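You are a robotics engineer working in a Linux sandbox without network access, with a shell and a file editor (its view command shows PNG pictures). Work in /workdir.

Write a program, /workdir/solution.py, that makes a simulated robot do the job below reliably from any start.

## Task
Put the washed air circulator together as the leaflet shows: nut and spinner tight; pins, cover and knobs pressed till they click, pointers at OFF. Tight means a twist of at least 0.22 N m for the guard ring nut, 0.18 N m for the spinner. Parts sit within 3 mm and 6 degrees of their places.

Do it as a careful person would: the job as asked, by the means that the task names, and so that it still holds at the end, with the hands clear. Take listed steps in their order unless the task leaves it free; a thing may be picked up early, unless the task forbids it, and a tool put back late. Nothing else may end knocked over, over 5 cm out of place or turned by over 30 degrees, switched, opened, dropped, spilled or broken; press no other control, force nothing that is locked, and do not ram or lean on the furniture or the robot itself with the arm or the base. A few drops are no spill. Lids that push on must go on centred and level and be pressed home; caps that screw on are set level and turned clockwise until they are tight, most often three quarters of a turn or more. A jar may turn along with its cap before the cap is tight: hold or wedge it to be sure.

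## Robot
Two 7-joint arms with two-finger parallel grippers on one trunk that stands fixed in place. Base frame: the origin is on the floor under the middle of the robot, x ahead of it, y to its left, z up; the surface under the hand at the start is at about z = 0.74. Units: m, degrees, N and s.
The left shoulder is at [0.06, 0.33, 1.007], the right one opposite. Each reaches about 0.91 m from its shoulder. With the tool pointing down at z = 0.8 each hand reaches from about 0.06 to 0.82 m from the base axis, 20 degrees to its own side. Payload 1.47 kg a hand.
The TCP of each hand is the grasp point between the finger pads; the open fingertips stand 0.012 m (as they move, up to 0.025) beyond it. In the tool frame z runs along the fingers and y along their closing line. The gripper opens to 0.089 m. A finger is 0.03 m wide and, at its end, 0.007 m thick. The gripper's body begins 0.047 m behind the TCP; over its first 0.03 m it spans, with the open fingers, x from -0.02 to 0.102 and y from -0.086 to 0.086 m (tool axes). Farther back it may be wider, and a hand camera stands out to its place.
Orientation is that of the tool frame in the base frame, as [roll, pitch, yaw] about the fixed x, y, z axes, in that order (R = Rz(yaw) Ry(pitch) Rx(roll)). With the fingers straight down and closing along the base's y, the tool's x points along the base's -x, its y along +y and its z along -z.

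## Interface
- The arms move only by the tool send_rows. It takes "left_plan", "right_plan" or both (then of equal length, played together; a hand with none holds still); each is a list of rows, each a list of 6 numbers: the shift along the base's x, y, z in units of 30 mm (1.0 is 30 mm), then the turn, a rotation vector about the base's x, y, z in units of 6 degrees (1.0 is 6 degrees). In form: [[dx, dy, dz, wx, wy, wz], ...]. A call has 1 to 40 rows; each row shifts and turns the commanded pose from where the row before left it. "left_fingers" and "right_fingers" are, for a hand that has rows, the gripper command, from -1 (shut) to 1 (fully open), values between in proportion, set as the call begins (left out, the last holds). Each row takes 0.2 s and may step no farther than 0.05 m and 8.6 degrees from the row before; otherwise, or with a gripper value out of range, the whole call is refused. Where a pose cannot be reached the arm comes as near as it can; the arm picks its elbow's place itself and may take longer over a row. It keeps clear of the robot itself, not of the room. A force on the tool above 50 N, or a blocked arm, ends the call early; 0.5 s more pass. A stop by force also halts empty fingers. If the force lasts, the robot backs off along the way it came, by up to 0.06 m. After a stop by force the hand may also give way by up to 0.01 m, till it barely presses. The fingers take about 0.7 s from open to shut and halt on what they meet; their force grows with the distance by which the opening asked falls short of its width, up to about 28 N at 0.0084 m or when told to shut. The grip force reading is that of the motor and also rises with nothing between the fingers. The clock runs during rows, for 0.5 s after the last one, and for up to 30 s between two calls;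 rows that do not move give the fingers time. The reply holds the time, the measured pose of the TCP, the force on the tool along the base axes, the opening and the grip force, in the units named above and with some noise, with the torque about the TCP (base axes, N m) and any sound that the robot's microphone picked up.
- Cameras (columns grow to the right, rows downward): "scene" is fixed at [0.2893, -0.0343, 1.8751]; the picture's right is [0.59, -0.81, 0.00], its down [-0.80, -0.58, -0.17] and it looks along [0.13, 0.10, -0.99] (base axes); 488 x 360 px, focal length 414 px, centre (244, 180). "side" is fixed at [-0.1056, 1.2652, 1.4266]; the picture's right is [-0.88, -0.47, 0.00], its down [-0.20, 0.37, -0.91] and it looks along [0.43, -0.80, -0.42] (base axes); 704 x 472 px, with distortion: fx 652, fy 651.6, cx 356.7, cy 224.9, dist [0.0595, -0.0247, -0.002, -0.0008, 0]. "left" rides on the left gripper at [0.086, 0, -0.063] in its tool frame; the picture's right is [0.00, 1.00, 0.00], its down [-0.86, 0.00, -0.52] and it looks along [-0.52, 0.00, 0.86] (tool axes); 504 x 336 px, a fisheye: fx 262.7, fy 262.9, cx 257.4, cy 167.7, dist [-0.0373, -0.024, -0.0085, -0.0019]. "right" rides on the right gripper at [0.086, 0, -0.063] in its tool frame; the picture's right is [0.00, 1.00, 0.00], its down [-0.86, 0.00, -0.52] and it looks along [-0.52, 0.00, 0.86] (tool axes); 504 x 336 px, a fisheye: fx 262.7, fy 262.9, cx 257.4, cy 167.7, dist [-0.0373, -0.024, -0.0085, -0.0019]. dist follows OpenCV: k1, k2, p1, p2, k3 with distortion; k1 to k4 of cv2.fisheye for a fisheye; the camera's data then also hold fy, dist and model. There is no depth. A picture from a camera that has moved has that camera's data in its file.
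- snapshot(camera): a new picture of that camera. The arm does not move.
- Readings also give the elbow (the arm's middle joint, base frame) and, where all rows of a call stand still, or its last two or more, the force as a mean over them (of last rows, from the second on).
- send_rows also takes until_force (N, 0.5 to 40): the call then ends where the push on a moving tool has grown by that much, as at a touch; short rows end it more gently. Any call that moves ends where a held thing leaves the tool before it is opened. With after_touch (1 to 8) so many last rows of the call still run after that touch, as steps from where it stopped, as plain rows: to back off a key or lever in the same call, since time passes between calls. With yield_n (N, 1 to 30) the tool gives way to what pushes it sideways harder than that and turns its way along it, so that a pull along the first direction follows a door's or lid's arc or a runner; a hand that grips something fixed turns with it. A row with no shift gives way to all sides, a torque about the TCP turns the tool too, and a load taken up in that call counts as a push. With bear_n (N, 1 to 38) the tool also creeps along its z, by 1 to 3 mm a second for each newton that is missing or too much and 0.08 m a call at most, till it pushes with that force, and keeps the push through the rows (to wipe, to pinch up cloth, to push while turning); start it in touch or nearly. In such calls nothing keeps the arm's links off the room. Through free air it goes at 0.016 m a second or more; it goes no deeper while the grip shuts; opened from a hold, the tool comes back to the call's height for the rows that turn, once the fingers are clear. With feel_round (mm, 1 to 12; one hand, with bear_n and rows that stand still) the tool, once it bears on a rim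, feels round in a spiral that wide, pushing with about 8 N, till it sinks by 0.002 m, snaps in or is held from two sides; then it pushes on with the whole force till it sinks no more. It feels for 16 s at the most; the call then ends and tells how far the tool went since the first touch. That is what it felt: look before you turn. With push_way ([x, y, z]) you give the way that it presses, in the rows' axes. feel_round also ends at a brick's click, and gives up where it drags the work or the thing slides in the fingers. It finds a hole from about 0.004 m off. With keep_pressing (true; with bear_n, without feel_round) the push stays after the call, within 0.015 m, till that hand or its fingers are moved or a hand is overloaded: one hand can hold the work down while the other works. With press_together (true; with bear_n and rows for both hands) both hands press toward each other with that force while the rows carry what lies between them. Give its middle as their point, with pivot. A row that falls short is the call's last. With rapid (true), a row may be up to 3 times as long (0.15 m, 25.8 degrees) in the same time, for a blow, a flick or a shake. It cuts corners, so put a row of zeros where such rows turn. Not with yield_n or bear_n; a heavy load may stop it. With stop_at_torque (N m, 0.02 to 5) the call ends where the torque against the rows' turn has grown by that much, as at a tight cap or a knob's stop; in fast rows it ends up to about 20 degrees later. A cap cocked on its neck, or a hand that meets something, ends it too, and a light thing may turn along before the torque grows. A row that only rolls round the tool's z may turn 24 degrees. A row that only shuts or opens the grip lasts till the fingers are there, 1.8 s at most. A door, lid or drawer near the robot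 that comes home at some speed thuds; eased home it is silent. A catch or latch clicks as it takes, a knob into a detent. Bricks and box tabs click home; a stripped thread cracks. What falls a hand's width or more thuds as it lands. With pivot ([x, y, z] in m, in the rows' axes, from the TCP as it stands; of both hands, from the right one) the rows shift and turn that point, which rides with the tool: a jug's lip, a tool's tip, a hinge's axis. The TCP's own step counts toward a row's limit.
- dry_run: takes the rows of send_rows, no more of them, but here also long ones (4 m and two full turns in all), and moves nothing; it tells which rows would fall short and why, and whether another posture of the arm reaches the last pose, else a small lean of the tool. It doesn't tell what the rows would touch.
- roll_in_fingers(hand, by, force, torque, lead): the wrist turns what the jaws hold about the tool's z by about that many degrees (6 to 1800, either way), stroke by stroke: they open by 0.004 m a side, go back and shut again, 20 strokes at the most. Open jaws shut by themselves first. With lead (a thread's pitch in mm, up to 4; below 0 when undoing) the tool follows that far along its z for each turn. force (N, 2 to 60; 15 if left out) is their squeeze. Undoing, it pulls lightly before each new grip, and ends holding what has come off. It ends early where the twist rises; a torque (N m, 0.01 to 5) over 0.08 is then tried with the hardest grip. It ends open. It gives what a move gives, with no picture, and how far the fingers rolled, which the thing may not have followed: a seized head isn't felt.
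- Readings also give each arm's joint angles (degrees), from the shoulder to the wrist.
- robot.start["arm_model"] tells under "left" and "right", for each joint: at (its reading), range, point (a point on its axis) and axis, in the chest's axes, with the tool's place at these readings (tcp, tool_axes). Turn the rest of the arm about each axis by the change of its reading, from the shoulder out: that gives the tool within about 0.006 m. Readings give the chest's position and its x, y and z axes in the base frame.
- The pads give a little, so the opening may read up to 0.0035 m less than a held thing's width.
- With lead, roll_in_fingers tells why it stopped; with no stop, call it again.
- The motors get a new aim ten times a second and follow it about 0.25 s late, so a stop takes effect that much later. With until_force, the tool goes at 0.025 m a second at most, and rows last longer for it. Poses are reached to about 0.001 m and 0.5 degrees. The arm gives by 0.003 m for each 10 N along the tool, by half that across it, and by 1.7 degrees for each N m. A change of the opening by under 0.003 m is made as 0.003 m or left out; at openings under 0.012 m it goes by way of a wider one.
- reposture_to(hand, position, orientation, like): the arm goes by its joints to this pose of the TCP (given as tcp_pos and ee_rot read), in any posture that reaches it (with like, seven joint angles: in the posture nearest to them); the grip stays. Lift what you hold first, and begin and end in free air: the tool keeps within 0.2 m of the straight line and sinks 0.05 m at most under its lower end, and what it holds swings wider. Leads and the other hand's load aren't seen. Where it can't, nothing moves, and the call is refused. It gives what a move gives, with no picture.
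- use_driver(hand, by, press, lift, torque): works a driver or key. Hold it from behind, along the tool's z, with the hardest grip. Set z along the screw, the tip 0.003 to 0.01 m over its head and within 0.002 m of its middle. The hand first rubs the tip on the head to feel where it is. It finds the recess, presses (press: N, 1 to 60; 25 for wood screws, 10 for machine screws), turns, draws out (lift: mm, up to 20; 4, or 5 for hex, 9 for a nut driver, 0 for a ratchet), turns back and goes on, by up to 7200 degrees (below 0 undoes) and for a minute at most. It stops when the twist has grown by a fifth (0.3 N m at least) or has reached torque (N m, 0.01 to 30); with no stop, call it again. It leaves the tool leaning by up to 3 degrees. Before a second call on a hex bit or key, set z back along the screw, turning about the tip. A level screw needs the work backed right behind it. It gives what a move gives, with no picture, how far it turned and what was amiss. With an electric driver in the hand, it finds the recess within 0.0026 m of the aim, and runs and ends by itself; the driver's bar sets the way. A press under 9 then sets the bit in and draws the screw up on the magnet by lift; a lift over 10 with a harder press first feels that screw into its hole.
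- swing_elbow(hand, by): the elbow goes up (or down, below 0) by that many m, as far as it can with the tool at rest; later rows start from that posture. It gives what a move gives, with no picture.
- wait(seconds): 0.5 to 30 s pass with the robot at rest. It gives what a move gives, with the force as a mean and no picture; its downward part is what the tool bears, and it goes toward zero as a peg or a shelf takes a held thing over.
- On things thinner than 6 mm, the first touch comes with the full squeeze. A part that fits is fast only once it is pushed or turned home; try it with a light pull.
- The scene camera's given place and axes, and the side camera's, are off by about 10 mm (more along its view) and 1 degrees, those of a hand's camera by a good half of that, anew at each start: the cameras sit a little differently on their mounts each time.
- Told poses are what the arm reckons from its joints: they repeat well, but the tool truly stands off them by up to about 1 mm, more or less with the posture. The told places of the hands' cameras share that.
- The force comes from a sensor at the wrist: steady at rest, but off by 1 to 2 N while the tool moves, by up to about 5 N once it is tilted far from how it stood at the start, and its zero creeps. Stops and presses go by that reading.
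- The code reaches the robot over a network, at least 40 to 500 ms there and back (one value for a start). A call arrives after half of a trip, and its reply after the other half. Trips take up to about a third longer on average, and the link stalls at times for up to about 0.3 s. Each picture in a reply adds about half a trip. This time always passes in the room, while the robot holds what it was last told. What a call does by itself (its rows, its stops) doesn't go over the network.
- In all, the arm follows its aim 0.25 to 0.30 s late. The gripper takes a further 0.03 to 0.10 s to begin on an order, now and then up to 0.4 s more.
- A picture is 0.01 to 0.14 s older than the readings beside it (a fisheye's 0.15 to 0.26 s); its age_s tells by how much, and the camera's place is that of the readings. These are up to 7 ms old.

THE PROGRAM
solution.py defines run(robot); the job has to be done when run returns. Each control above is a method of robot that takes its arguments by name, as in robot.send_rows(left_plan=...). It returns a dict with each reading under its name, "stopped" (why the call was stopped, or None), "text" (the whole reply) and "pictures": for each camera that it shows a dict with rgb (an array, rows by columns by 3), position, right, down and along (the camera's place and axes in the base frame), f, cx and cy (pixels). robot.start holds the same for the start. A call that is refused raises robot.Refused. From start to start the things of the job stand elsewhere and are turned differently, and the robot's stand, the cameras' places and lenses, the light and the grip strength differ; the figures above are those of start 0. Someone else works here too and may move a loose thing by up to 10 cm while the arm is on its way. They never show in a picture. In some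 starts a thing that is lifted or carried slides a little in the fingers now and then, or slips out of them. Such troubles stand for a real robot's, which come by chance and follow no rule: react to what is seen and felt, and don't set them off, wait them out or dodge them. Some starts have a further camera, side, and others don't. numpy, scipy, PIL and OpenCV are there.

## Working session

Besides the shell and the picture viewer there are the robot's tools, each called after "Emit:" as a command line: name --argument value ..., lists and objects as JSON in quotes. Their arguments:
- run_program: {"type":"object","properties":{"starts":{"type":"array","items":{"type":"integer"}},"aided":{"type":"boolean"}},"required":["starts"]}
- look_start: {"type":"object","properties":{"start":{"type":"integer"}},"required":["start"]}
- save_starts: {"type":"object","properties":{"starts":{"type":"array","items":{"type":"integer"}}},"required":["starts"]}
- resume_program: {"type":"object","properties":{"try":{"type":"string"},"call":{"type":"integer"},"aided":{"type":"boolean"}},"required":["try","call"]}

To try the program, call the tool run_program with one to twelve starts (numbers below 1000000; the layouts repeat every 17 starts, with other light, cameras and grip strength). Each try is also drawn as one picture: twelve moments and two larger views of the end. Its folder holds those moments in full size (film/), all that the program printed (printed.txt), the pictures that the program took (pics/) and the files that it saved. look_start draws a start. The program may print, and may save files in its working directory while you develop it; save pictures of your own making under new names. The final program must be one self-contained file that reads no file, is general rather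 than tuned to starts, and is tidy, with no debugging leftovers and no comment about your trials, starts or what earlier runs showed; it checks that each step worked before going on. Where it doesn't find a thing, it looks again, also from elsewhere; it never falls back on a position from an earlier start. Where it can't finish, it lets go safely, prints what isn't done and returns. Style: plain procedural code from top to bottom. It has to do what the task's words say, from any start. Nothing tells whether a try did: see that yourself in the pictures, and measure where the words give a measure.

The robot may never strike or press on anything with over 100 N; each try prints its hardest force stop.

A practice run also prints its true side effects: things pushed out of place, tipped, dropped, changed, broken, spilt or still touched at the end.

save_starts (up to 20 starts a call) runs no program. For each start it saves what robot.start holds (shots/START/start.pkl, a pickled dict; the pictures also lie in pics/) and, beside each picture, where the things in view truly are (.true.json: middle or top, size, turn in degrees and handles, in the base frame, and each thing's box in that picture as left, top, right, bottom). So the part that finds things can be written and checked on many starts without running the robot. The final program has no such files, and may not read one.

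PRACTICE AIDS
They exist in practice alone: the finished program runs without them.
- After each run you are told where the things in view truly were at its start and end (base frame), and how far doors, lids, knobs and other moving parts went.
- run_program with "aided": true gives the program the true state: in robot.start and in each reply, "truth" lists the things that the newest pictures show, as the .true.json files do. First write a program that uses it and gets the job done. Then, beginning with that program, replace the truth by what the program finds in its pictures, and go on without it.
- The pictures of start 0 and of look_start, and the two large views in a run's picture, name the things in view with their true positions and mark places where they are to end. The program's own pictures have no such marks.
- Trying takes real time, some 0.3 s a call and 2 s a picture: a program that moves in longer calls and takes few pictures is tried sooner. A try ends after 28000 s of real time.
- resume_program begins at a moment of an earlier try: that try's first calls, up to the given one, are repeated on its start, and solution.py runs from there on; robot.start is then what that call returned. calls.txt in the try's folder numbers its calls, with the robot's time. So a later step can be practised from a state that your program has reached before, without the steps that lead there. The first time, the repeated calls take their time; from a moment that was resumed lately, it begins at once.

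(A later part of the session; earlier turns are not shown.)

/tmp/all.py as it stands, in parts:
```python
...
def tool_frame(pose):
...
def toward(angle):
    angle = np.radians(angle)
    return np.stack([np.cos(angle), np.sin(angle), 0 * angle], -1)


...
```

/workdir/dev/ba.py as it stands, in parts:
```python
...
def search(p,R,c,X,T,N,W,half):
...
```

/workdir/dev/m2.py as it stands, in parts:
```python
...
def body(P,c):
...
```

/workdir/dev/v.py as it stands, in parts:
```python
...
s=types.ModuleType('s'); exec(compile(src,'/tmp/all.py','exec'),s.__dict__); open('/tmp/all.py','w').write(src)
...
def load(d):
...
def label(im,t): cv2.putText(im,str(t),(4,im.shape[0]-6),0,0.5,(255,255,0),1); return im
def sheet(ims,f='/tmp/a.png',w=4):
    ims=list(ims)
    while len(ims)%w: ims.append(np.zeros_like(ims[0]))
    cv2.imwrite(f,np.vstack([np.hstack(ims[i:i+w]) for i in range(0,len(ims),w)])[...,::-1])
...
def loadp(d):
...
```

```bash
cd /workdir; L=runs/039_start157/log.txt; n=$(grep -n "was blocked" $L | head -1 | cut -d: -f1); sed -n "$((n-14)),$((n+32))p" $L | grep -v "! lay_out\|! stand_up\|! fit_pin\|! bring" | sed 's/ F \[[^]]*\] Tz [-0-9.]*//; s/the commanded pose.*//' | cut -c1-230
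```

```text
2114.1 #1060      . send r 2  (0.6500 -0.2717 0.7899 s34 l57) o 0.0221 q3 1 q7 14 q5 -56 q6 -48 ey -0.390  
2115.6 #1061      . send r 2  (0.6499 -0.2730 0.7857 s34 l57) o 0.0221 q3 1 q7 14 q5 -56 q6 -48 ey -0.390  
2117.0 #1062      . send r 2  (0.6500 -0.2719 0.7819 s34 l57) o 0.0221 q3 1 q7 13 q5 -56 q6 -48 ey -0.390  
2118.5 #1063      . send r 2  (0.6499 -0.2731 0.7779 s34 l57) o 0.0221 q3 1 q7 13 q5 -55 q6 -48 ey -0.391  
2120.0 #1064      . send r 2  (0.6500 -0.2719 0.7737 s34 l57) o 0.0221 q3 1 q7 12 q5 -55 q6 -48 ey -0.390  
2121.4 #1065      . send r 2  (0.6498 -0.2721 0.7717 s34 l57) o 0.0221 q3 1 q7 12 q5 -55 q6 -49 ey -0.390  
2123.0 #1066      . send r 1 {'right_fingers': -1.0} (0.6494 -0.2725 0.7718 s34 l57) o 0.0137 q3 1 q7 12 q5 -56 q6 -49 ey -0.392  
2123.0 #1066     > regard right
2123.0 #1067      fit pin moved [-0.5 -0.7 -0. ] share 0.83 err [-1.8 -0.9 -0. ] true [0.669, -0.26, 0.751] yaw -63.0/-146 tilt 91/90
2123.0 #1067       in hand [ 1.5  0.7 40.4] err [-1.8 -0.9  0. ] true [0.669, -0.26, 0.751] yaw -63.0/-146 tilt 91/90
2126.1 #1068     . send r 6  (0.6490 -0.2725 0.8013 s34 l57) o 0.0137 q3 1 q7 16 q5 -59 q6 -47 ey -0.392  
2126.1 #1068    > insert right 0.006 0.0025
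2127.5 #1069     . repo r 0  (0.6492 -0.2729 0.8324 s34 l57) o 0.0137 q3 2 q7 21 q5 -63 q6 -44 ey -0.391  
2129.1 #1070     . send r 2  (0.6494 -0.2726 0.8317 s34 l57) o 0.0137 q3 2 q7 20 q5 -61 q6 -44 ey -0.390  
2131.9 #1071     . repo r 0  (0.6770 -0.2743 0.8241 s29 l49) o 0.0137 q3 7 q7 31 q5 -67 q6 -28 ey -0.391 stopped (right hand): the arm was blocked (forearm on something outside); 
2131.9 #1071     ! insert Setback('the right arm was stopped on its way: stopped (right hand): the arm was blocked (forearm on something outside); 
2131.9 #1071  > recover
2131.9 #1071   > put_back right
2133.8 #1072    . send r 4  (0.6766 -0.2738 0.8443 s29 l49) o 0.0137 q3 10 q7 37 q5 -74 q6 -26 ey -0.396  {'hardest press of base, trunk or arm so far': '63 N'}
2135.5 #1073    . repo r 0  (0.6496 -0.2719 0.8125 s35 l57) o 0.0137 q3 1 q7 18 q5 -61 q6 -46 ey -0.392  {'hardest press of base, trunk or arm so far': '63 N'}
2136.7 #1074    . repo r 0  (0.6502 -0.2721 0.8023 s35 l57) o 0.0137 q3 -0 q7 18 q5 -60 q6 -47 ey -0.388  {'hardest press of base, trunk or arm so far': '63 N'}
2138.2 #1075    . send r 2  (0.6497 -0.2718 0.8010 s35 l57) o 0.0137 q3 -0 q7 17 q5 -60 q6 -47 ey -0.388  {'hardest press of base, trunk or arm so far': '63 N'}
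2140.2 #1076    . send r 4 {'until_force': 6} (0.6502 -0.2724 0.7871 s35 l57) o 0.0137 q3 -1 q7 16 q5 -58 q6 -48 ey -0.389  {'hardest press of base, trunk or arm so far': '63 N'}
2141.8 #1077    . send r 2  (0.6504 -0.2722 0.7851 s35 l57) o 0.0137 q3 -1 q7 15 q5 -58 q6 -48 ey -0.389  {'hardest press of base, trunk or arm so far': '63 N'}
2143.3 #1078    . send r 2  (0.6494 -0.2711 0.7833 s35 l57) o 0.0137 q3 -1 q7 15 q5 -58 q6 -48 ey -0.388  {'hardest press of base, trunk or arm so far': '63 N'}
2144.8 #1079    . send r 2  (0.6502 -0.2723 0.7812 s35 l57) o 0.0137 q3 -1 q7 15 q5 -58 q6 -48 ey -0.389  {'hardest press of base, trunk or arm so far': '63 N'}
2146.3 #1080    . send r 2  (0.6504 -0.2723 0.7793 s35 l57) o 0.0137 q3 -1 q7 15 q5 -58 q6 -49 ey -0.389  {'hardest press of base, trunk or arm so far': '63 N'}
2147.7 #1081    . send r 2  (0.6503 -0.2726 0.7774 s35 l57) o 0.0137 q3 -1 q7 14 q5 -57 q6 -49 ey -0.389  {'hardest press of base, trunk or arm so far': '63 N'}
2149.3 #1082    . send r 2  (0.6494 -0.2712 0.7754 s35 l57) o 0.0137 q3 -1 q7 14 q5 -57 q6 -49 ey -0.388  {'hardest press of base, trunk or arm so far': '63 N'}
2150.8 #1083    . send r 2  (0.6505 -0.2724 0.7732 s35 l57) o 0.0137 q3 -1 q7 14 q5 -57 q6 -49 ey -0.389  {'hardest press of base, trunk or arm so far': '63 N'}
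2152.3 #1084    . send r 2  (0.6503 -0.2724 0.7717 s35 l57) o 0.0137 q3 -1 q7 14 q5 -57 q6 -49 ey -0.389  {'hardest press of base, trunk or arm so far': '63 N'}
2153.8 #1085    . send r 2  (0.6500 -0.2720 0.7717 s35 l57) o 0.0137 q3 -1 q7 13 q5 -56 q6 -49 ey -0.389  {'hardest press of base, trunk or arm so far': '63 N'}
2153.8 #1085    > let_go right
2155.3 #1086     . send r 2  (0.6499 -0.2719 0.7717 s35 l57) o 0.0137 q3 -1 q7 14 q5 -57 q6 -49 ey -0.389  {'hardest press of base, trunk or arm so far': '63 N'}
2156.9 #1087     . send r 1 {'right_fingers': -0.5112612612612613} (0.6499 -0.2719 0.7716 s35 l57) o 0.0211 q3 -1 q7 14 q5 -57 q6 -49 ey -0.389  {'hardest press of base, trunk or arm so far': '63 N'}
2159.1 #1088     . send r 6  (0.6503 -0.2716 0.8017 s35 l57) o 0.0211 q3 0 q7 17 q5 -60 q6 -47 ey -0.389  {'hardest press of base, trunk or arm so far': '63 N'}
2159.1 #1088  > fit_pin pin 3
2159.1 #1088   > find pin 3
2159.1 #1088    > survey right 0
2162.1 #1089     . repo r 0  (0.5358 -0.0942 0.9547 s47 l25) o 0.0211 q3 4 q7 -37 q5 19 q6 30 ey -0.310  {'hardest press of base, trunk or arm so far': '63 N'}
2163.7 #1090     . send r 2  (0.5371 -0.0953 0.9546 s47 l25) o 0.0211 q3 4 q7 -38 q5 20 q6 31 ey -0.310  {'hardest press of base, trunk or arm so far': '63 N'}
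2165.4 #1091     . send r 1 {'right_fingers': 1.0} (0.5370 -0.0951 0.9546 s47 l25) o 0.0888 q3 4 q7 -38 q5 20 q6 31 ey -0.310  {'hardest press of base, trunk or arm so far': '63 N'}
2168.0 #1093     . repo r 0  (0.5319 -0.2803 0.9546 s27 l25) o 0.0888 q3 -0 q7 -38 q5 20 q6 30 ey -0.331  {'hardest press of base, trunk or arm so far': '63 N'}
2169.5 #1094     . send r 2  (0.5327 -0.2785 0.9547 s27 l25) o 0.0888 q3 -0 q7 -38 q5 19 q6 30 ey -0.330  {'hardest press of base, trunk or arm so far': '63 N'}
2169.5 #1095     fit tray moved [-1.  -0.1  0. ] share 0.85 err [-1.5  0.5  0. ] true [0.59, -0.195, 0.75] yaw -90.0/-90 tilt 0/0
```

```bash
cd /workdir; L=runs/039_start157/log.txt; grep -n "blocked" $L | grep " \. " | sed 's/ F \[[^]]*\] Tz [-0-9.]*//; s/stopped.*blocked//; s/; the comm.*//; s/; .*//' | cut -c1-170 | head -8; n=$(grep -n "was blocked" $L | grep " \. " | sed -n 2p | cut -d: -f1); sed -n "$((n-3)),$((n+14))p" $L | grep -v " ! " | sed "s/ F \[[^]]*\] Tz [-0-9.]*//; s/{'hardest press of base, trunk or arm so far'://; s/the commanded pose.*//" | cut -c1-200; tail -3 runs/039_start157/printed.txt | cut -c1-200; grep -o "so far': '[0-9]* N" $L | sort | uniq -c; ls runs/039_start157/film | head -20; grep -l "hardest press" runs/03[4-9]*/log.txt
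```

```text
1370:2131.9 #1071     . repo r 0  (0.6770 -0.2743 0.8241 s29 l49) o 0.0137 q3 7 q7 31 q5 -67 q6 -28 ey -0.391  (forearm on something outside)
1439:2220.8 #1123     . repo r 0  (0.6758 -0.2842 0.8163 s28 l51) o 0.0132 q3 9 q7 22 q5 -59 q6 -31 ey -0.401  (forearm on something outside)
1445:2222.7 #1124    . send r 4  (0.6753 -0.2815 0.8280 s28 l51) o 0.0132 q3 10 q7 24 q5 -61 q6 -30 ey -0.401  (forearm on something outside)
1450:2225.4 #1125    . send r 4  (0.6755 -0.2805 0.8446 s28 l51) o 0.0132 q3 7 q7 31 q5 -66 q6 -31 ey -0.391  (forearm on something outside)
1517:2313.8 #1176     . repo r 0  (0.6774 -0.2853 0.8168 s26 l49) o 0.0132 q3 11 q7 20 q5 -56 q6 -28 ey -0.401  (forearm on something outside)
1523:2315.7 #1177    . send r 4  (0.6776 -0.2827 0.8331 s26 l49) o 0.0132 q3 13 q7 23 q5 -59 q6 -26 ey -0.403  (forearm on something outside)
1528:2317.5 #1178    . send r 4  (0.6782 -0.2811 0.8433 s26 l49) o 0.0132 q3 15 q7 25 q5 -61 q6 -25 ey -0.405 
1533:2319.1 #1179    . send r 4  (0.6775 -0.2811 0.8480 s26 l49) o 0.0132 q3 16 q7 26 q5 -62 q6 -24 ey -0.406 
2215.9 #1120    > insert right 0.006 0.0025
2217.3 #1121     . repo r 0  (0.6477 -0.2732 0.8296 s35 l62) o 0.0132 q3 2 q7 14 q5 -58 q6 -52 ey -0.395   '63 N'}
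2218.8 #1122     . send r 2  (0.6478 -0.2748 0.8296 s35 l62) o 0.0132 q3 2 q7 15 q5 -58 q6 -52 ey -0.396   '63 N'}
2220.8 #1123     . repo r 0  (0.6758 -0.2842 0.8163 s28 l51) o 0.0132 q3 9 q7 22 q5 -59 q6 -31 ey -0.401 stopped (right hand): the arm was blocked (forearm on something outside); 
2220.8 #1123  > recover
2220.8 #1123   > put_back right
2222.7 #1124    . send r 4  (0.6753 -0.2815 0.8280 s28 l51) o 0.0132 q3 10 q7 24 q5 -61 q6 -30 ey -0.401 stopped in row 4 (right hand): the arm was blocked (forearm on something outside); 
2222.7 #1124  > recover
2222.7 #1124   > put_back right
2225.4 #1125    . send r 4  (0.6755 -0.2805 0.8446 s28 l51) o 0.0132 q3 7 q7 31 q5 -66 q6 -31 ey -0.391 stopped in row 4 (right hand): the arm was blocked (forearm on something outside); 
2225.4 #1125  > recover
Setback: the right hand was stopped: stopped in row 3 (right hand): the arm was blocked; the commanded pose is now the measured one
Setback: the right hand was stopped: stopped in row 4 (right hand): the arm was blocked (forearm on something outside); the commanded pose is now the measured one
Not done: pin 3, cover
    109 so far': '63 N
00_0s.png
01_53s.png
02_126s.png
03_213s.png
04_332s.png
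05_512s.png
06_791s.png
07_973s.png
08_1205s.png
09_1484s.png
10_1924s.png
11_2349s.png
runs/034_start39/log.txt
runs/039_start157/log.txt
```

View /workdir/runs/039_start157/film.png

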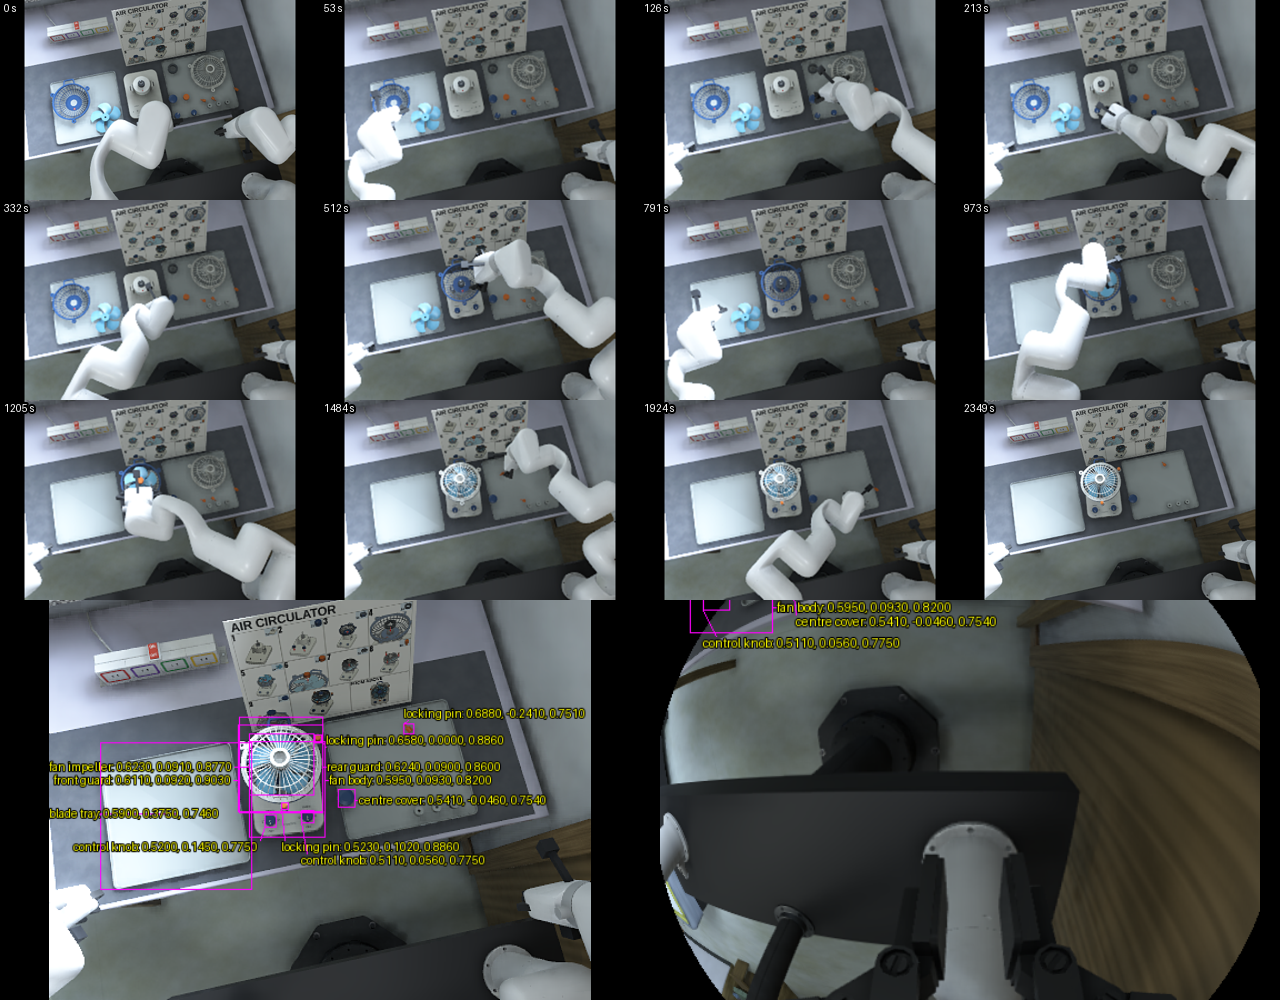

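```bash
cd /workdir/dev; cat > t44.py <<'E'
from v import *
import re
loadp('39:157')
pat=re.compile(r'\. (repo|send|swin) r .*\(([-.\d]+) ([-.\d]+) ([-.\d]+) s([-\d]+) l([-\d]+)\).*q3 ([-\d]+) q7 ([-\d]+) q5 ([-\d]+) q6 ([-\d]+) ey ([-.\d]+)(.*)')
rows=[]
for d in sorted(glob.glob('/workdir/runs/03[04589]_start*')):
    t=open(d+'/log.txt').read(); m=re.search(r'fit body.*true \[([-.\d]+), ([-.\d]+)',t)
    by=float(m.group(2)); 
    for l in t.split('\n'):
        m=pat.search(l)
        if not m: continue
        g=[float(x) for x in m.groups()[1:-1]]; F=s.tool_frame(g[:5])
        out=F[:3,:3]@s.toward(-g[6]); w=F[:3,3]-0.247*F[:3,2]-0.076*out
        rows.append((w[1]-by,g[9]-by,w[0],w[2],g[7],g[8],g[5],'blocked' in m.group(12),int(d.split('start')[1]),by))
R=np.array(rows); np.set_printoptions(precision=3)
print('blocked: wrist_y-by elbow_y-by wx wz q5 q6 q3 . start by'); print(R[R[:,7]==1][:9])
U=R[(R[:,7]==0)&(R[:,8]!=157)]
for lo in range(-90,90,20):
    k=U[(U[:,4]>=lo)&(U[:,4]<lo+20)]
    if len(k): print(lo,len(k),k[k[:,0].argmin()])
print([ (x,len(set(U[U[:,0]<x][:,8]))) for x in(-0.54,-0.53,-0.52,-0.51,-0.50,-0.49,-0.48)])
U=R[(R[:,7]==0)&(R[:,8]==157)]; print(U[U[:,0].argsort()[:60:12]])
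E
python t44.py
```

```text
Traceback (most recent call last):
  File "/workdir/dev/t44.py", line 8, in <module>
    by=float(m.group(2));
             ^^^^^^^
AttributeError: 'NoneType' object has no attribute 'group'
```

```bash
cd /workdir/dev; sed -i 's/^    by=float(m.group(2)); /    if not m: continue\n    by=float(m.group(2))/' t44.py; python t44.py
```

```text
blocked: wrist_y-by elbow_y-by wx wz q5 q6 q3 . start by
[[ -0.367  -0.522   0.298   1.313  -1.     81.     -5.      1.     39.      0.14 ]
 [ -0.37   -0.516   0.292   1.31    0.     81.     -2.      1.     39.      0.14 ]
 [ -0.51   -0.481   0.496   0.937 -67.    -28.      7.      1.    157.      0.09 ]
 [ -0.51   -0.491   0.481   0.917 -59.    -31.      9.      1.    157.      0.09 ]
 [ -0.509  -0.491   0.482   0.929 -61.    -30.     10.      1.    157.      0.09 ]
 [ -0.514  -0.481   0.488   0.949 -66.    -31.      7.      1.    157.      0.09 ]
 [ -0.501  -0.491   0.479   0.925 -56.    -28.     11.      1.    157.      0.09 ]
 [ -0.501  -0.493   0.482   0.942 -59.    -26.     13.      1.    157.      0.09 ]
 [ -0.501  -0.495   0.484   0.953 -61.    -25.     15.      1.    157.      0.09 ]]
-90 14 [ -0.355  -0.441   0.371   1.048 -73.     31.     -2.      0.    124.      0.14 ]
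-70 152 [ -0.503  -0.492   0.311   0.903 -62.    -58.     -1.      0.    153.      0.14 ]
-50 1057 [ -0.452  -0.451   0.356   0.992 -32.    -16.     -4.      0.    153.      0.14 ]
-30 1708 [ -0.467  -0.481   0.438   1.069 -13.     36.      3.      0.    108.      0.153]
-10 20077 [ -0.489  -0.485   0.308   0.995  -2.    -12.      2.      0.    108.      0.153]
10 2150 [-0.47  -0.474  0.316  1.076 20.    48.    -3.     0.    34.     0.14 ]
30 1187 [ -0.514  -0.476   0.473   1.33   34.     93.     -4.      0.    141.      0.14 ]
50 247 [ -0.492  -0.49    0.654   1.006  51.     86.      2.      0.    108.      0.153]
70 25 [ -0.391  -0.449   0.498   1.03   77.     31.      2.      0.    108.      0.153]
[(-0.54, 0), (-0.53, 0), (-0.52, 0), (-0.51, 2), (-0.5, 3), (-0.49, 5), (-0.48, 10)]
[[ -0.526  -0.486   0.452   0.881 -58.    -52.      2.      0.    157.      0.09 ]
 [ -0.521  -0.479   0.46    0.86  -58.    -48.     -1.      0.    157.      0.09 ]
 [ -0.519  -0.479   0.458   0.844 -57.    -49.     -1.      0.    157.      0.09 ]
 [ -0.517  -0.487   0.446   0.836 -54.    -55.      1.      0.    157.      0.09 ]
 [ -0.515  -0.479   0.455   0.866 -57.    -47.      1.      0.    157.      0.09 ]]
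```

```bash
cd /workdir/dev; cat > t45.py <<'E'
from v import *
ims=[]
for S in range(17):
    st=pickle.load(open(f'/workdir/shots/{S}/start.pkl','rb'))
    if 'side' in st['pictures']:
        p=st['pictures']['side']; print(S,np.array(p['position']),np.array(p['along']))
        if p['along'][1]<-0.3: ims.append(label(cv2.resize(p['rgb'],(640,430)),S))
sheet(ims[:4],w=2)
E
python t45.py
```

```text
0 [-0.11  1.27  1.43] [ 0.43 -0.8  -0.42]
1 [-0.07  1.15  1.4 ] [ 0.47 -0.79 -0.4 ]
2 [0.01 1.23 1.28] [ 0.43 -0.85 -0.31]
3 [-0.08  0.8   1.21] [ 0.73 -0.61 -0.31]
4 [-0.08  1.21  1.24] [ 0.49 -0.83 -0.27]
5 [-0.03  0.81  1.26] [ 0.64 -0.66 -0.39]
6 [-0.08  0.81  1.18] [ 0.72 -0.63 -0.3 ]
7 [-0.05  0.77  1.29] [ 0.66 -0.63 -0.42]
8 [0.51 1.08 1.08] [-0.11 -0.95 -0.28]
9 [-0.24  1.09  1.18] [ 0.69 -0.69 -0.21]
10 [-0.01  0.98  1.13] [ 0.58 -0.77 -0.25]
11 [-0.14  1.15  1.3 ] [ 0.59 -0.75 -0.31]
12 [-0.03  0.81  1.22] [ 0.68 -0.65 -0.34]
13 [0.01 0.84 1.3 ] [ 0.59 -0.68 -0.43]
14 [-0.09  0.7   1.17] [ 0.78 -0.56 -0.27]
15 [0.1  0.94 1.1 ] [ 0.52 -0.82 -0.22]
16 [0.03 0.84 1.25] [ 0.62 -0.68 -0.38]
```

View /tmp/a.png

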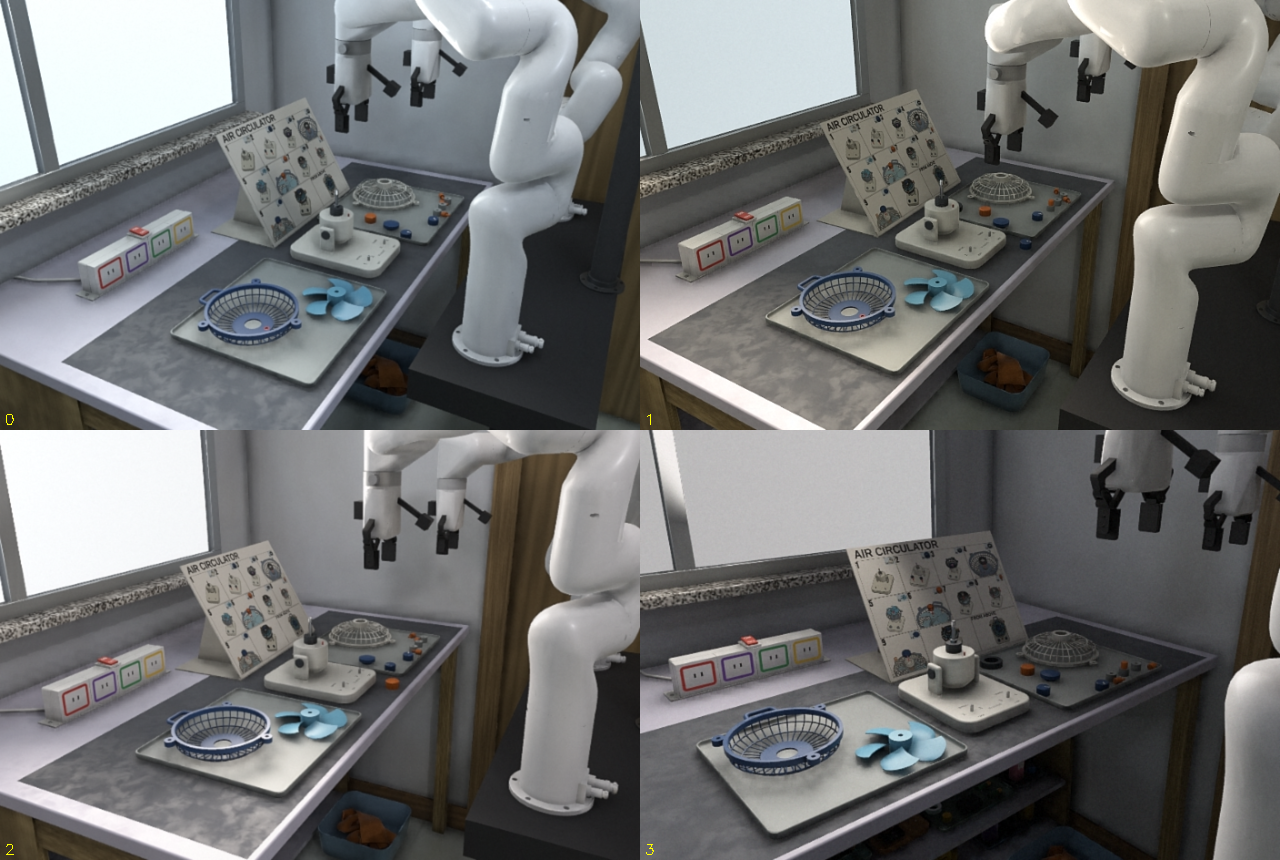

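```bash
cd /workdir; wc -l src/*.py; cat src/a_base.py src/b_arm.py src/c_room.py src/d_move.py
```

```text
  109 src/a_base.py
  111 src/b_arm.py
   60 src/c_room.py
  152 src/d_move.py
   70 src/e_see.py
  130 src/f_fit.py
   57 src/g_find.py
  171 src/h_survey.py
  314 src/i_handle.py
  152 src/j_pins.py
   54 src/j_turn.py
  198 src/k_job.py
 1578 total
"""Assembles the air circulator in the order of its leaflet.

Units are m, degrees and N. A part's frame has its origin under its axis and z up as
it is fitted. A tool pose is (x, y, z, side, lean): `side` is the compass direction of
the hand's camera, `lean` swings the fingers from straight down toward that side.
"""
import cv2
import numpy as np
from scipy.optimize import differential_evolution, least_squares
from scipy.spatial.transform import Rotation

HANDS = ('left', 'right')
SIDE = {'left': 1, 'right': -1}
TABLE, TRAY_FLOOR = 0.740, 0.744
WIDE = 0.0888
UP = np.array([0.0, 0.0, 1.0])

# Places on the body, on a guard and on the tray that has the pins' sockets.
AXIS, PEG = (0, 0), (-0.0315, 0)
STEMS = [(-0.105, 0.045), (-0.105, -0.045)]
LUGS = [(-0.098, 0), (0.049, -0.0849), (0.049, 0.0849)]
SOCKETS = [(-0.12, -0.02), (-0.12, -0.065), (-0.12, -0.11)]

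link = {}       # the robot, its last readings, the hand at work, the bench's frame, and the step's setbacks and click
aim = {}        # hand -> commanded tool frame
mount = {}      # hand -> shift and turn of its camera from where it is said to be
held = {}       # hand -> (name, frame of the part in the tool frame)
where = {}      # name -> frame of a thing as last seen
fixed = set()   # the body and the parts that sit on it
turns = {}      # name -> degrees by which a threaded part has been turned on


class Setback(Exception):
    """A step did not work and has to be begun again."""


# ---------------------------------------------------------------- frames

def upright(x=0.0, y=0.0, z=0.0, yaw=0.0):
    c, s = np.cos(np.radians(yaw)), np.sin(np.radians(yaw))
    return np.array([[c, -s, 0, x], [s, c, 0, y], [0, 0, 1, z], [0, 0, 0, 1.0]])


def nudge(step):
    """The frame for a shift (m) and a rotation vector (rad)."""
    frame = np.eye(4)
    frame[:3, :3], frame[:3, 3] = Rotation.from_rotvec(step[3:]).as_matrix(), step[:3]
    return frame


def tool_frame(pose):
    pose = np.asarray(pose, float)
    side, lean = np.radians(pose[..., 3]), np.radians(pose[..., 4])
    c, s, cl, sl, zero = np.cos(side), np.sin(side), np.cos(lean), np.sin(lean), 0 * side
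    rows = [[c * cl, s, c * sl, pose[..., 0]], [s * cl, -c, s * sl, pose[..., 1]],
            [sl, zero, -cl, pose[..., 2]], [zero, zero, zero, zero + 1]]
    return np.moveaxis(np.array(rows), (0, 1), (-2, -1))


def tool_pose(frame):
    side = np.degrees(np.arctan2(frame[..., 0, 1], -frame[..., 1, 1]))
    lean = np.degrees(np.arctan2(frame[..., 2, 0], -frame[..., 2, 2]))
    return np.concatenate([frame[..., :3, 3], side[..., None], lean[..., None]], -1)


def apply(frame, points):
    return np.asarray(points, float) @ np.swapaxes(frame[..., :3, :3], -1, -2) + (
        frame[:3, 3] if frame.ndim == 2 else frame[..., None, :3, 3])


def inverse(frame):
    return np.linalg.inv(frame)


def raised(frame, height):
    return upright(z=height) @ frame


def wrap(angle):
    return (angle + 180) % 360 - 180


def heading(vector):
    return np.degrees(np.arctan2(vector[..., 1], vector[..., 0]))


def toward(angle):
    angle = np.radians(angle)
    return np.stack([np.cos(angle), np.sin(angle), 0 * angle], -1)


def length(vector):
    return np.linalg.norm(vector, axis=-1)


def dot(first, second):
    return (first * second).sum(-1)


def kind(name):
    return name.rstrip(' 0123456789')


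def forget(name):
    where.pop(name, None)
    turns.pop(name, None)
    fixed.discard(name)


# ---------------------------------------------------------------- the arms

UPPER_ARM, FOREARM, WRIST_OFFSET, HAND_LENGTH = 0.2977, 0.3511, 0.076, 0.247
UPPER_ARM_BEND, FOREARM_BEND = 10.15, 12.75
STRETCH = 0.636
PARKED = {'left': (0.38, 0.50, 1.0, 25, 5), 'right': (0.23, -0.33, 1.0, 0, 5)}
CAMERA = np.array([[0, -0.8559, -0.5172, 0.0862], [1, 0, 0, 0], [0, -0.5172, 0.8559, -0.063], [0, 0, 0, 1]])


def other(hand):
    return HANDS[hand == 'left']


def shoulder(hand):
    start = link['robot'].start
    return np.add(start['chest position'], start['arm_model'][hand]['point'][0])


def bearing(hand, point):
    return heading(np.asarray(point)[..., :3] - shoulder(hand))


def posture(hand, frames):
    """The wrist's distance from the shoulder and the joint angles that reach tool frames with the elbow up."""
    rolls = np.arange(-180, 180, 3.0)
    along = frames[..., None, :3, 2]
    out = apply(frames, toward(rolls)) - frames[..., None, :3, 3]
    wrist = frames[..., None, :3, 3] - HAND_LENGTH * along - WRIST_OFFSET * out - shoulder(hand)
    span, ahead, hinge = length(wrist), toward(heading(wrist)), np.cross(out, along)
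    rise, level = np.arcsin(wrist[..., 2] / span), np.cross(UP, ahead)
    lower, upper = (np.arccos(np.clip((span ** 2 + a ** 2 - b ** 2) / (2 * span * a), -1, 1))
                    for a, b in ((FOREARM, UPPER_ARM), (UPPER_ARM, FOREARM)))
    slope = rise - lower - np.radians(FOREARM_BEND)
    forearm = np.cos(slope)[..., None] * ahead + np.sin(slope)[..., None] * UP
    twist = np.degrees(np.arctan2(dot(np.cross(level, hinge), forearm), dot(level, hinge)))
    pitch = 90 - np.degrees(rise + upper) - UPPER_ARM_BEND
    sign = -SIDE[hand]
    joints = [sign * heading(wrist), pitch, 0 * span, 90 - np.degrees(slope) - pitch, sign * twist,
              np.degrees(np.arctan2(dot(out, -forearm), -dot(along, forearm))) % 360 - 180, -sign * (rolls + 0 * span)]
    best = np.argmin(abs(dot(hinge, forearm)) * 400 + abs(twist), -1)[..., None]
    span, *joints = (np.take_along_axis(values, best, -1)[..., 0] for values in [span] + joints)
    return span, np.stack(joints, -1)


def reckon(hand, joints):
    """The tool frames that rows of joint angles give."""
    start = link['robot'].start
    model, frames = start['arm_model'][hand], upright(*start['chest position'])
    for at, point, axis, angles in zip(model['at'], model['point'], model['axis'], joints.T):
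        turn = np.array([nudge(np.r_[point, np.radians(angle - at) * np.array(axis)]) for angle in angles])
        frames = frames @ turn @ inverse(upright(*point))
    return frames @ np.vstack([np.c_[np.transpose(model['tool_axes']), model['tcp']], [0, 0, 0, 1]])


def wall_gap(hand, joints):
    """How much nearer the elbow may come to the wall on the right."""
    swing, pitch, twist = np.radians(np.moveaxis(joints[..., :3], -1, 0))
    straight, bent = UPPER_ARM * toward(UPPER_ARM_BEND)[:2]
    out = straight * np.sin(pitch) + bent * np.cos(twist) * np.cos(pitch)
    return shoulder(hand)[1] + out * np.sin(swing) + bent * np.sin(twist) * np.cos(swing) - link['bench'][1, 3] + 0.497


def lock(hand, frames, joints):
    """How wildly the wrist rolls at a small move, as it does when it is nearly straight and the tool points out of the arm's plane."""
    skew = dot(frames[..., :3, 2], toward(90 - SIDE[hand] * joints[..., 0]))
    return np.degrees(abs(skew)) / (7 + (joints[..., 5] + 6) ** 2 / 50)


def strain(hand, frames):
    """How awkward tool frames are for the arm; from 1 on they are out of bounds."""
    span, joints = posture(hand, frames)
    return np.max([(span - 0.56) / (STRETCH - 0.56), (0.30 - span) / 0.10, 1 - wall_gap(hand, joints) / 0.016,
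                   abs(joints[..., 4]) / 60, (abs(joints[..., 6]) - 70) / 72, lock(hand, frames, joints),
                   (0.26 - length(frames[..., :2, 3] - PARKED[other(hand)][:2])) / 0.02, 0 * span], 0)


def within_reach(hand, poses):
    """The poses, shifted toward the shoulder if they are too far, and away from it if the elbow would meet the wall."""
    poses = np.array(poses, float)
    for _ in range(5):
        span, joints = posture(hand, tool_frame(poses))
        shift = np.clip(-4 * wall_gap(hand, joints), 0, 0.04) * (joints[..., 0] > 0) - np.maximum(span - STRETCH, 0)
        poses[..., :3] += shift[..., None] * toward(bearing(hand, poses))
    return poses


def fingertip(opening):
    """How far the fingertips stand beyond the TCP."""
    return np.sqrt(0.055 ** 2 - (opening / 2 - 0.009) ** 2) - 0.0297


def finger_points(opening, step):
    """Points on the outside of both fingers, in the tool frame."""
    across = np.linspace(-0.015, 0.015, round(0.03 / step) + 1)
    points = [(x, y, 0) for x in across for y in (0, 0.0035)]
    for back in np.arange(0, min(10 * step, 0.046), step):
        points += [(x, 0.007 + 0.41 * back, -back) for x in across] + [(x, 0, -back) for x in (-0.015, 0.015)]
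    points = np.add(points, [0, opening / 2, fingertip(opening)])
    return np.vstack([points, points * [1, -1, 1]])


def hand_points(opening, step):
    """Points on the fingers and, with some room to spare, on the gripper, its camera and the wrist."""
    across = np.linspace(-1, 1, 9) * (0.063 + 0.3 * opening)
    points = [(x, y, -0.043) for x in (-0.023, 0.023) for y in across]
    points += [(x, y, z) for x in (-0.023, 0.023) for y in across[[0, 2, 6, 8]] for z in (-0.06, -0.078)]
    points += [(x, y, z) for x, z in ((0.045, -0.07), (0.07, -0.06), (0.106, -0.045), (0.117, -0.085)) for y in (-0.022, 0, 0.022)]
    points += [0.053 * toward(a) - back * UP for a in range(0, 360, 45) for back in (0.095, 0.14, 0.19, 0.24, 0.29)]
    return np.vstack([finger_points(opening, step), points])


# ---------------------------------------------------------------- what is in the way

def block(radius, top, bottom=0.0, middle=AXIS, hollow=-1.0, sizes=(0, 0)):
    """An upright cylinder or tube; with sizes, its round corners are drawn apart into a box."""
    return radius, top, bottom, middle, hollow, sizes


BULK = {
    'knob': [block(0.0135, 0.017)], 'nut': [block(0.025, 0.014)], 'spinner': [block(0.015, 0.018)],
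    'cover': [block(0.021, 0.018)], 'socket': [block(0.011, 0.016)],
    'pin': [block(0.007, 0.027, 0.013), block(0.003, 0.013)],
    'impeller': [block(0.019, 0.026), block(0.04, 0.013), block(0.076, 0.024, hollow=0.04)],
    'rear guard': [block(0.06, 0.004), block(0.076, 0.014, hollow=0.06), block(0.09, 0.041, hollow=0.078),
                   block(0.005, 0.041, 0.03, (0.105, 0), sizes=(0.012, 0.025))] + [block(0.01, 0.041, 0.03, lug) for lug in LUGS],
    'front guard': [block(0.09, 0.012), block(0.083, 0.024), block(0.074, 0.033), block(0.06, 0.040), block(0.021, 0.054)]
    + [block(0.01, 0.009, middle=lug) for lug in LUGS],
    'body': [block(0.03, 0.026, middle=(-0.025, 0), sizes=(0.085, 0.055)), block(0.04, 0.1), block(0.016, 0.118), block(0.005, 0.161),
             block(0.005, 0.09, sizes=(0.015, 0.055))],
    'tray': [block(0.015, 0.012, hollow=0.011, sizes=(0.14, 0.15)), block(0.015, 0, -0.01, sizes=(0.14, 0.15))],
}


def clearance(points, skip=(), from_above=False):
    """Distance of points from the table, the things on it, the leaflet and the wall.

    From above, the room under the assembly's overhang does not count as free.
    """
    local = apply(inverse(link['bench']), points)
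    gaps = [0.82 * (0.135 - local[..., 0]) + 0.57 * local[..., 2], local[..., 1] + 0.60, local[..., 2] + 0.004]
    for name in set(where) - set(skip):
        local = apply(inverse(where[name]), points)
        for radius, top, bottom, middle, hollow, sizes in BULK[kind(name)]:
            out = length(np.maximum(abs(local[..., :2] - middle) - sizes, 0))
            under = bottom - local[..., 2] - (from_above and name in fixed)
            gaps.append(np.max([out - radius, hollow - out, local[..., 2] - top, under], 0))
        gaps = [np.min(gaps, 0)]
    return np.min(gaps, 0)


def outline(name):
    """Points round a part, in its own frame."""
    return np.vstack([np.r_[middle, height] + radius * toward(np.arange(0, 360, 30.0))
                      for radius, top, bottom, middle, _, _ in BULK[kind(name)] for height in (bottom, top)])


def room(hand, frames, opening=None):
    """The least clearance of the hand and its load in each of the tool frames."""
    points, skip = hand_points(opening or float(reading(hand, 'opening')), 0.015), ()
    if hand in held:
        name, grip = held[hand]
        points, skip = np.vstack([points, apply(grip, outline(name))]), (name,)
    return clearance(apply(frames, points), skip, True).min(-1)


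def floor(point):
    """The height of the table or the tray under a point."""
    inside = [(abs(apply(inverse(frame), point)[:2]) < (0.155, 0.165)).all() for name, frame in where.items() if kind(name) == 'tray']
    return TRAY_FLOOR if any(inside) else TABLE


# ---------------------------------------------------------------- moving

def note(reply):
    link['reply'] = reply
    link['clicked'] = link.get('clicked') or 'snap' in str(reply.get('heard'))
    return reply


def reading(hand, what):
    return np.array(link['reply'][f'{hand}_{what}'], float)


def tool(hand):
    """The measured tool frame."""
    turn = Rotation.from_euler('xyz', reading(hand, 'ee_rot'), degrees=True).as_rotvec()
    return nudge(np.r_[reading(hand, 'tcp_pos'), turn])


def follow(hand, frames, **options):
    """Sends the hand through the frames, a row each unless they are far apart. Returns why it was stopped, if it was."""
    rows = []
    for last, frame in zip([aim[hand], *frames], frames):
        turn = Rotation.from_matrix(frame[:3, :3] @ last[:3, :3].T).as_rotvec(degrees=True)
        count = int(length((frame - last)[:3, 3]) / 0.045) + 1
        rows += [(np.r_[(frame - last)[:3, 3] / 0.03, turn / 6] / count).tolist()] * count
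    for first in range(0, len(rows), 40):
        reply = note(link['robot'].send_rows(**{hand + '_plan': rows[first:first + 40]}, **options))
        if reply['stopped'] or any('out of reach' in key for key in reply):
            aim[hand] = tool(hand)
            return reply['stopped'] or 'out of reach'
    aim[hand] = frames[-1]
    return None


def glide(hand, goal, step=0.02, turn=6, rest=0, **options):
    """Moves the tool to a frame in a straight line."""
    start = aim[hand]
    shift = (goal - start)[:3, 3]
    rotation = Rotation.from_matrix(goal[:3, :3] @ start[:3, :3].T).as_rotvec()
    count = int(max(length(shift) / step, np.degrees(length(rotation)) / turn)) + 1
    frames = []
    for share in np.arange(1, count + 1) / count:
        frames.append(nudge(np.r_[start[:3, 3] + share * shift, share * rotation]))
        frames[-1][:3, :3] = frames[-1][:3, :3] @ start[:3, :3]
    return follow(hand, frames + [goal] * rest, **options)


def fingers(hand, opening):
    follow(hand, [aim[hand]], **{hand + '_fingers': float(np.clip(2 * opening / WIDE - 1, -1, 1))})
    return float(reading(hand, 'opening'))


def route(hand, start, goal, height):
    """Three legs of poses from start to goal: up, round the shoulder at no less than the height, and down."""
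    ends = np.array([start, goal])
    bearings = bearing(hand, ends)
    ends[:, 3] = wrap(ends[:, 3] - bearings)
    ends[:, 0], ends[:, 1] = length((ends[:, :3] - shoulder(hand))[:, :2]), bearings
    corners = ends[[0, 0, 1, 1]]
    corners[1:3, 2] = np.maximum(corners[1:3, 2], height)
    legs = []
    for a, b in zip(corners, corners[1:]):
        out, swing, rise, turn, lean = b - a
        count = max(length([out, np.radians(swing) * max(a[0], b[0]), rise]) / 0.025, np.hypot(turn + swing, lean) / 6.5)
        leg = np.linspace(a, b, int(count) + 2)[1:]
        leg[:, 3] += leg[:, 1]
        leg[:, :2] = (shoulder(hand) + leg[:, :1] * toward(leg[:, 1]))[:, :2]
        legs.append(within_reach(hand, leg))
    return legs


def reposture(hand, frame, joints, halvings=0):
    """Takes the tool to a frame by the arm's joints. A way that tips the load too far to be allowed is gone in stages."""
    angles = Rotation.from_matrix(frame[:3, :3]).as_euler('xyz', degrees=True)
    try:
        note(link['robot'].reposture_to(hand=hand, position=frame[:3, 3].tolist(), orientation=angles.tolist(), like=joints.tolist()))
    except link['robot'].Refused:
        if not halvings:
            raise
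        middle = (reading(hand, 'joint angles') + joints) / 2
        return reposture(hand, reckon(hand, middle[None])[0], middle, halvings - 1) or reposture(hand, frame, joints, halvings - 1)
    aim[hand] = tool(hand)
    return link['reply']['stopped']


def short_cut(hand, frame, least):
    """Whether the joints can run straight to a tool frame, with that much room round the hand and the elbow off the wall."""
    now, then = reading(hand, 'joint angles'), posture(hand, frame)[1]
    joints = np.linspace(now, then, int(abs(then - now).max() / 5) + 3)
    gaps, frames = wall_gap(hand, joints), reckon(hand, joints)
    return (gaps.min() > min(gaps[0], gaps[-1], 0) - 0.002 and frames[:, 2, 3].min() > frames[[0, -1], 2, 3].min() - 0.04
            and room(hand, frames).min() > least)


def swing_over(hand, frames, least):
    """Takes the tool along frames by the joints, as the elbow wanders off in rows. Returns why it was stopped, if it was."""
    stop = None
    while len(frames) and not stop:
        count, start = next((count for count in range(len(frames), 1, -1) if short_cut(hand, frames[count - 1], least)), 1), aim[hand]
        try:
            stop = reposture(hand, frames[count - 1], posture(hand, frames[count - 1])[1], 2 * (count > 1 and hand in held))
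        except link['robot'].Refused:
            stop = follow(hand, frames[:count]) if aim[hand] is start else glide(hand, frames[count - 1])
        frames = frames[count:]
    return stop


def climb(hand, frames, least):
    """Takes the tool straight up or down along frames: in rows, but by the joints where the wrist would flip over."""
    if lock(hand, frames, posture(hand, frames)[1]).max() > 0.6:
        return swing_over(hand, frames, least) or follow(hand, frames[[-1, -1]])
    return follow(hand, [*frames, frames[-1]])


def travel(hand, goal):
    """Takes the hand and its load to a tool frame, about as low as clears everything on the way."""
    start, end = tool_pose(aim[hand]), tool_pose(goal)
    stretch = length((end - start)[:3]) / 0.05 + abs(wrap(end[3] - start[3])) / 30 + abs(end[4] - start[4]) / 10
    least = max(min(0.025, *(room(hand, np.array([aim[hand], goal])) - 0.002)), 0.02 * min(stretch, 1))
    for height in np.arange(min(start[2], end[2]), 1.12, 0.01):
        up, across, down = (tool_frame(leg) for leg in route(hand, start, end, height))
        if room(hand, across).min() >= least + 0.008 * (stretch > 1):
            break
    if stretch > 1 or abs(reading(hand, 'joint angles')[2]) > 20:
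        stop = height > start[2] and climb(hand, up, least - 0.004) and link['reply']['stopped']
        stop = stop or swing_over(hand, across, least - 0.004) or climb(hand, down, least - 0.004)
    else:
        stop = follow(hand, [*up, up[-1], *across, across[-1], *down, down[-1]])
    if stop:
        raise Setback(f'the {hand} arm was stopped on its way: {stop}')


def park(hand):
    """Takes the hand up and out to its own side."""
    spot = tool_frame(PARKED[hand])
    if length((aim[hand] - spot)[:3, 3]) > 0.01:
        link['hand'] = hand
        travel(hand, spot)


def leave_wall():
    """Swings the right arm straight ahead, which takes its elbow off the wall from the first moment."""
    joints = reading('right', 'joint angles') * [0, 1, 0, 1, 0, 1, 0]
    reposture('right', reckon('right', joints[None])[0], joints)


def call_on(hand):
    """Makes room for a hand."""
    park(other(hand))
    link['hand'] = hand
```

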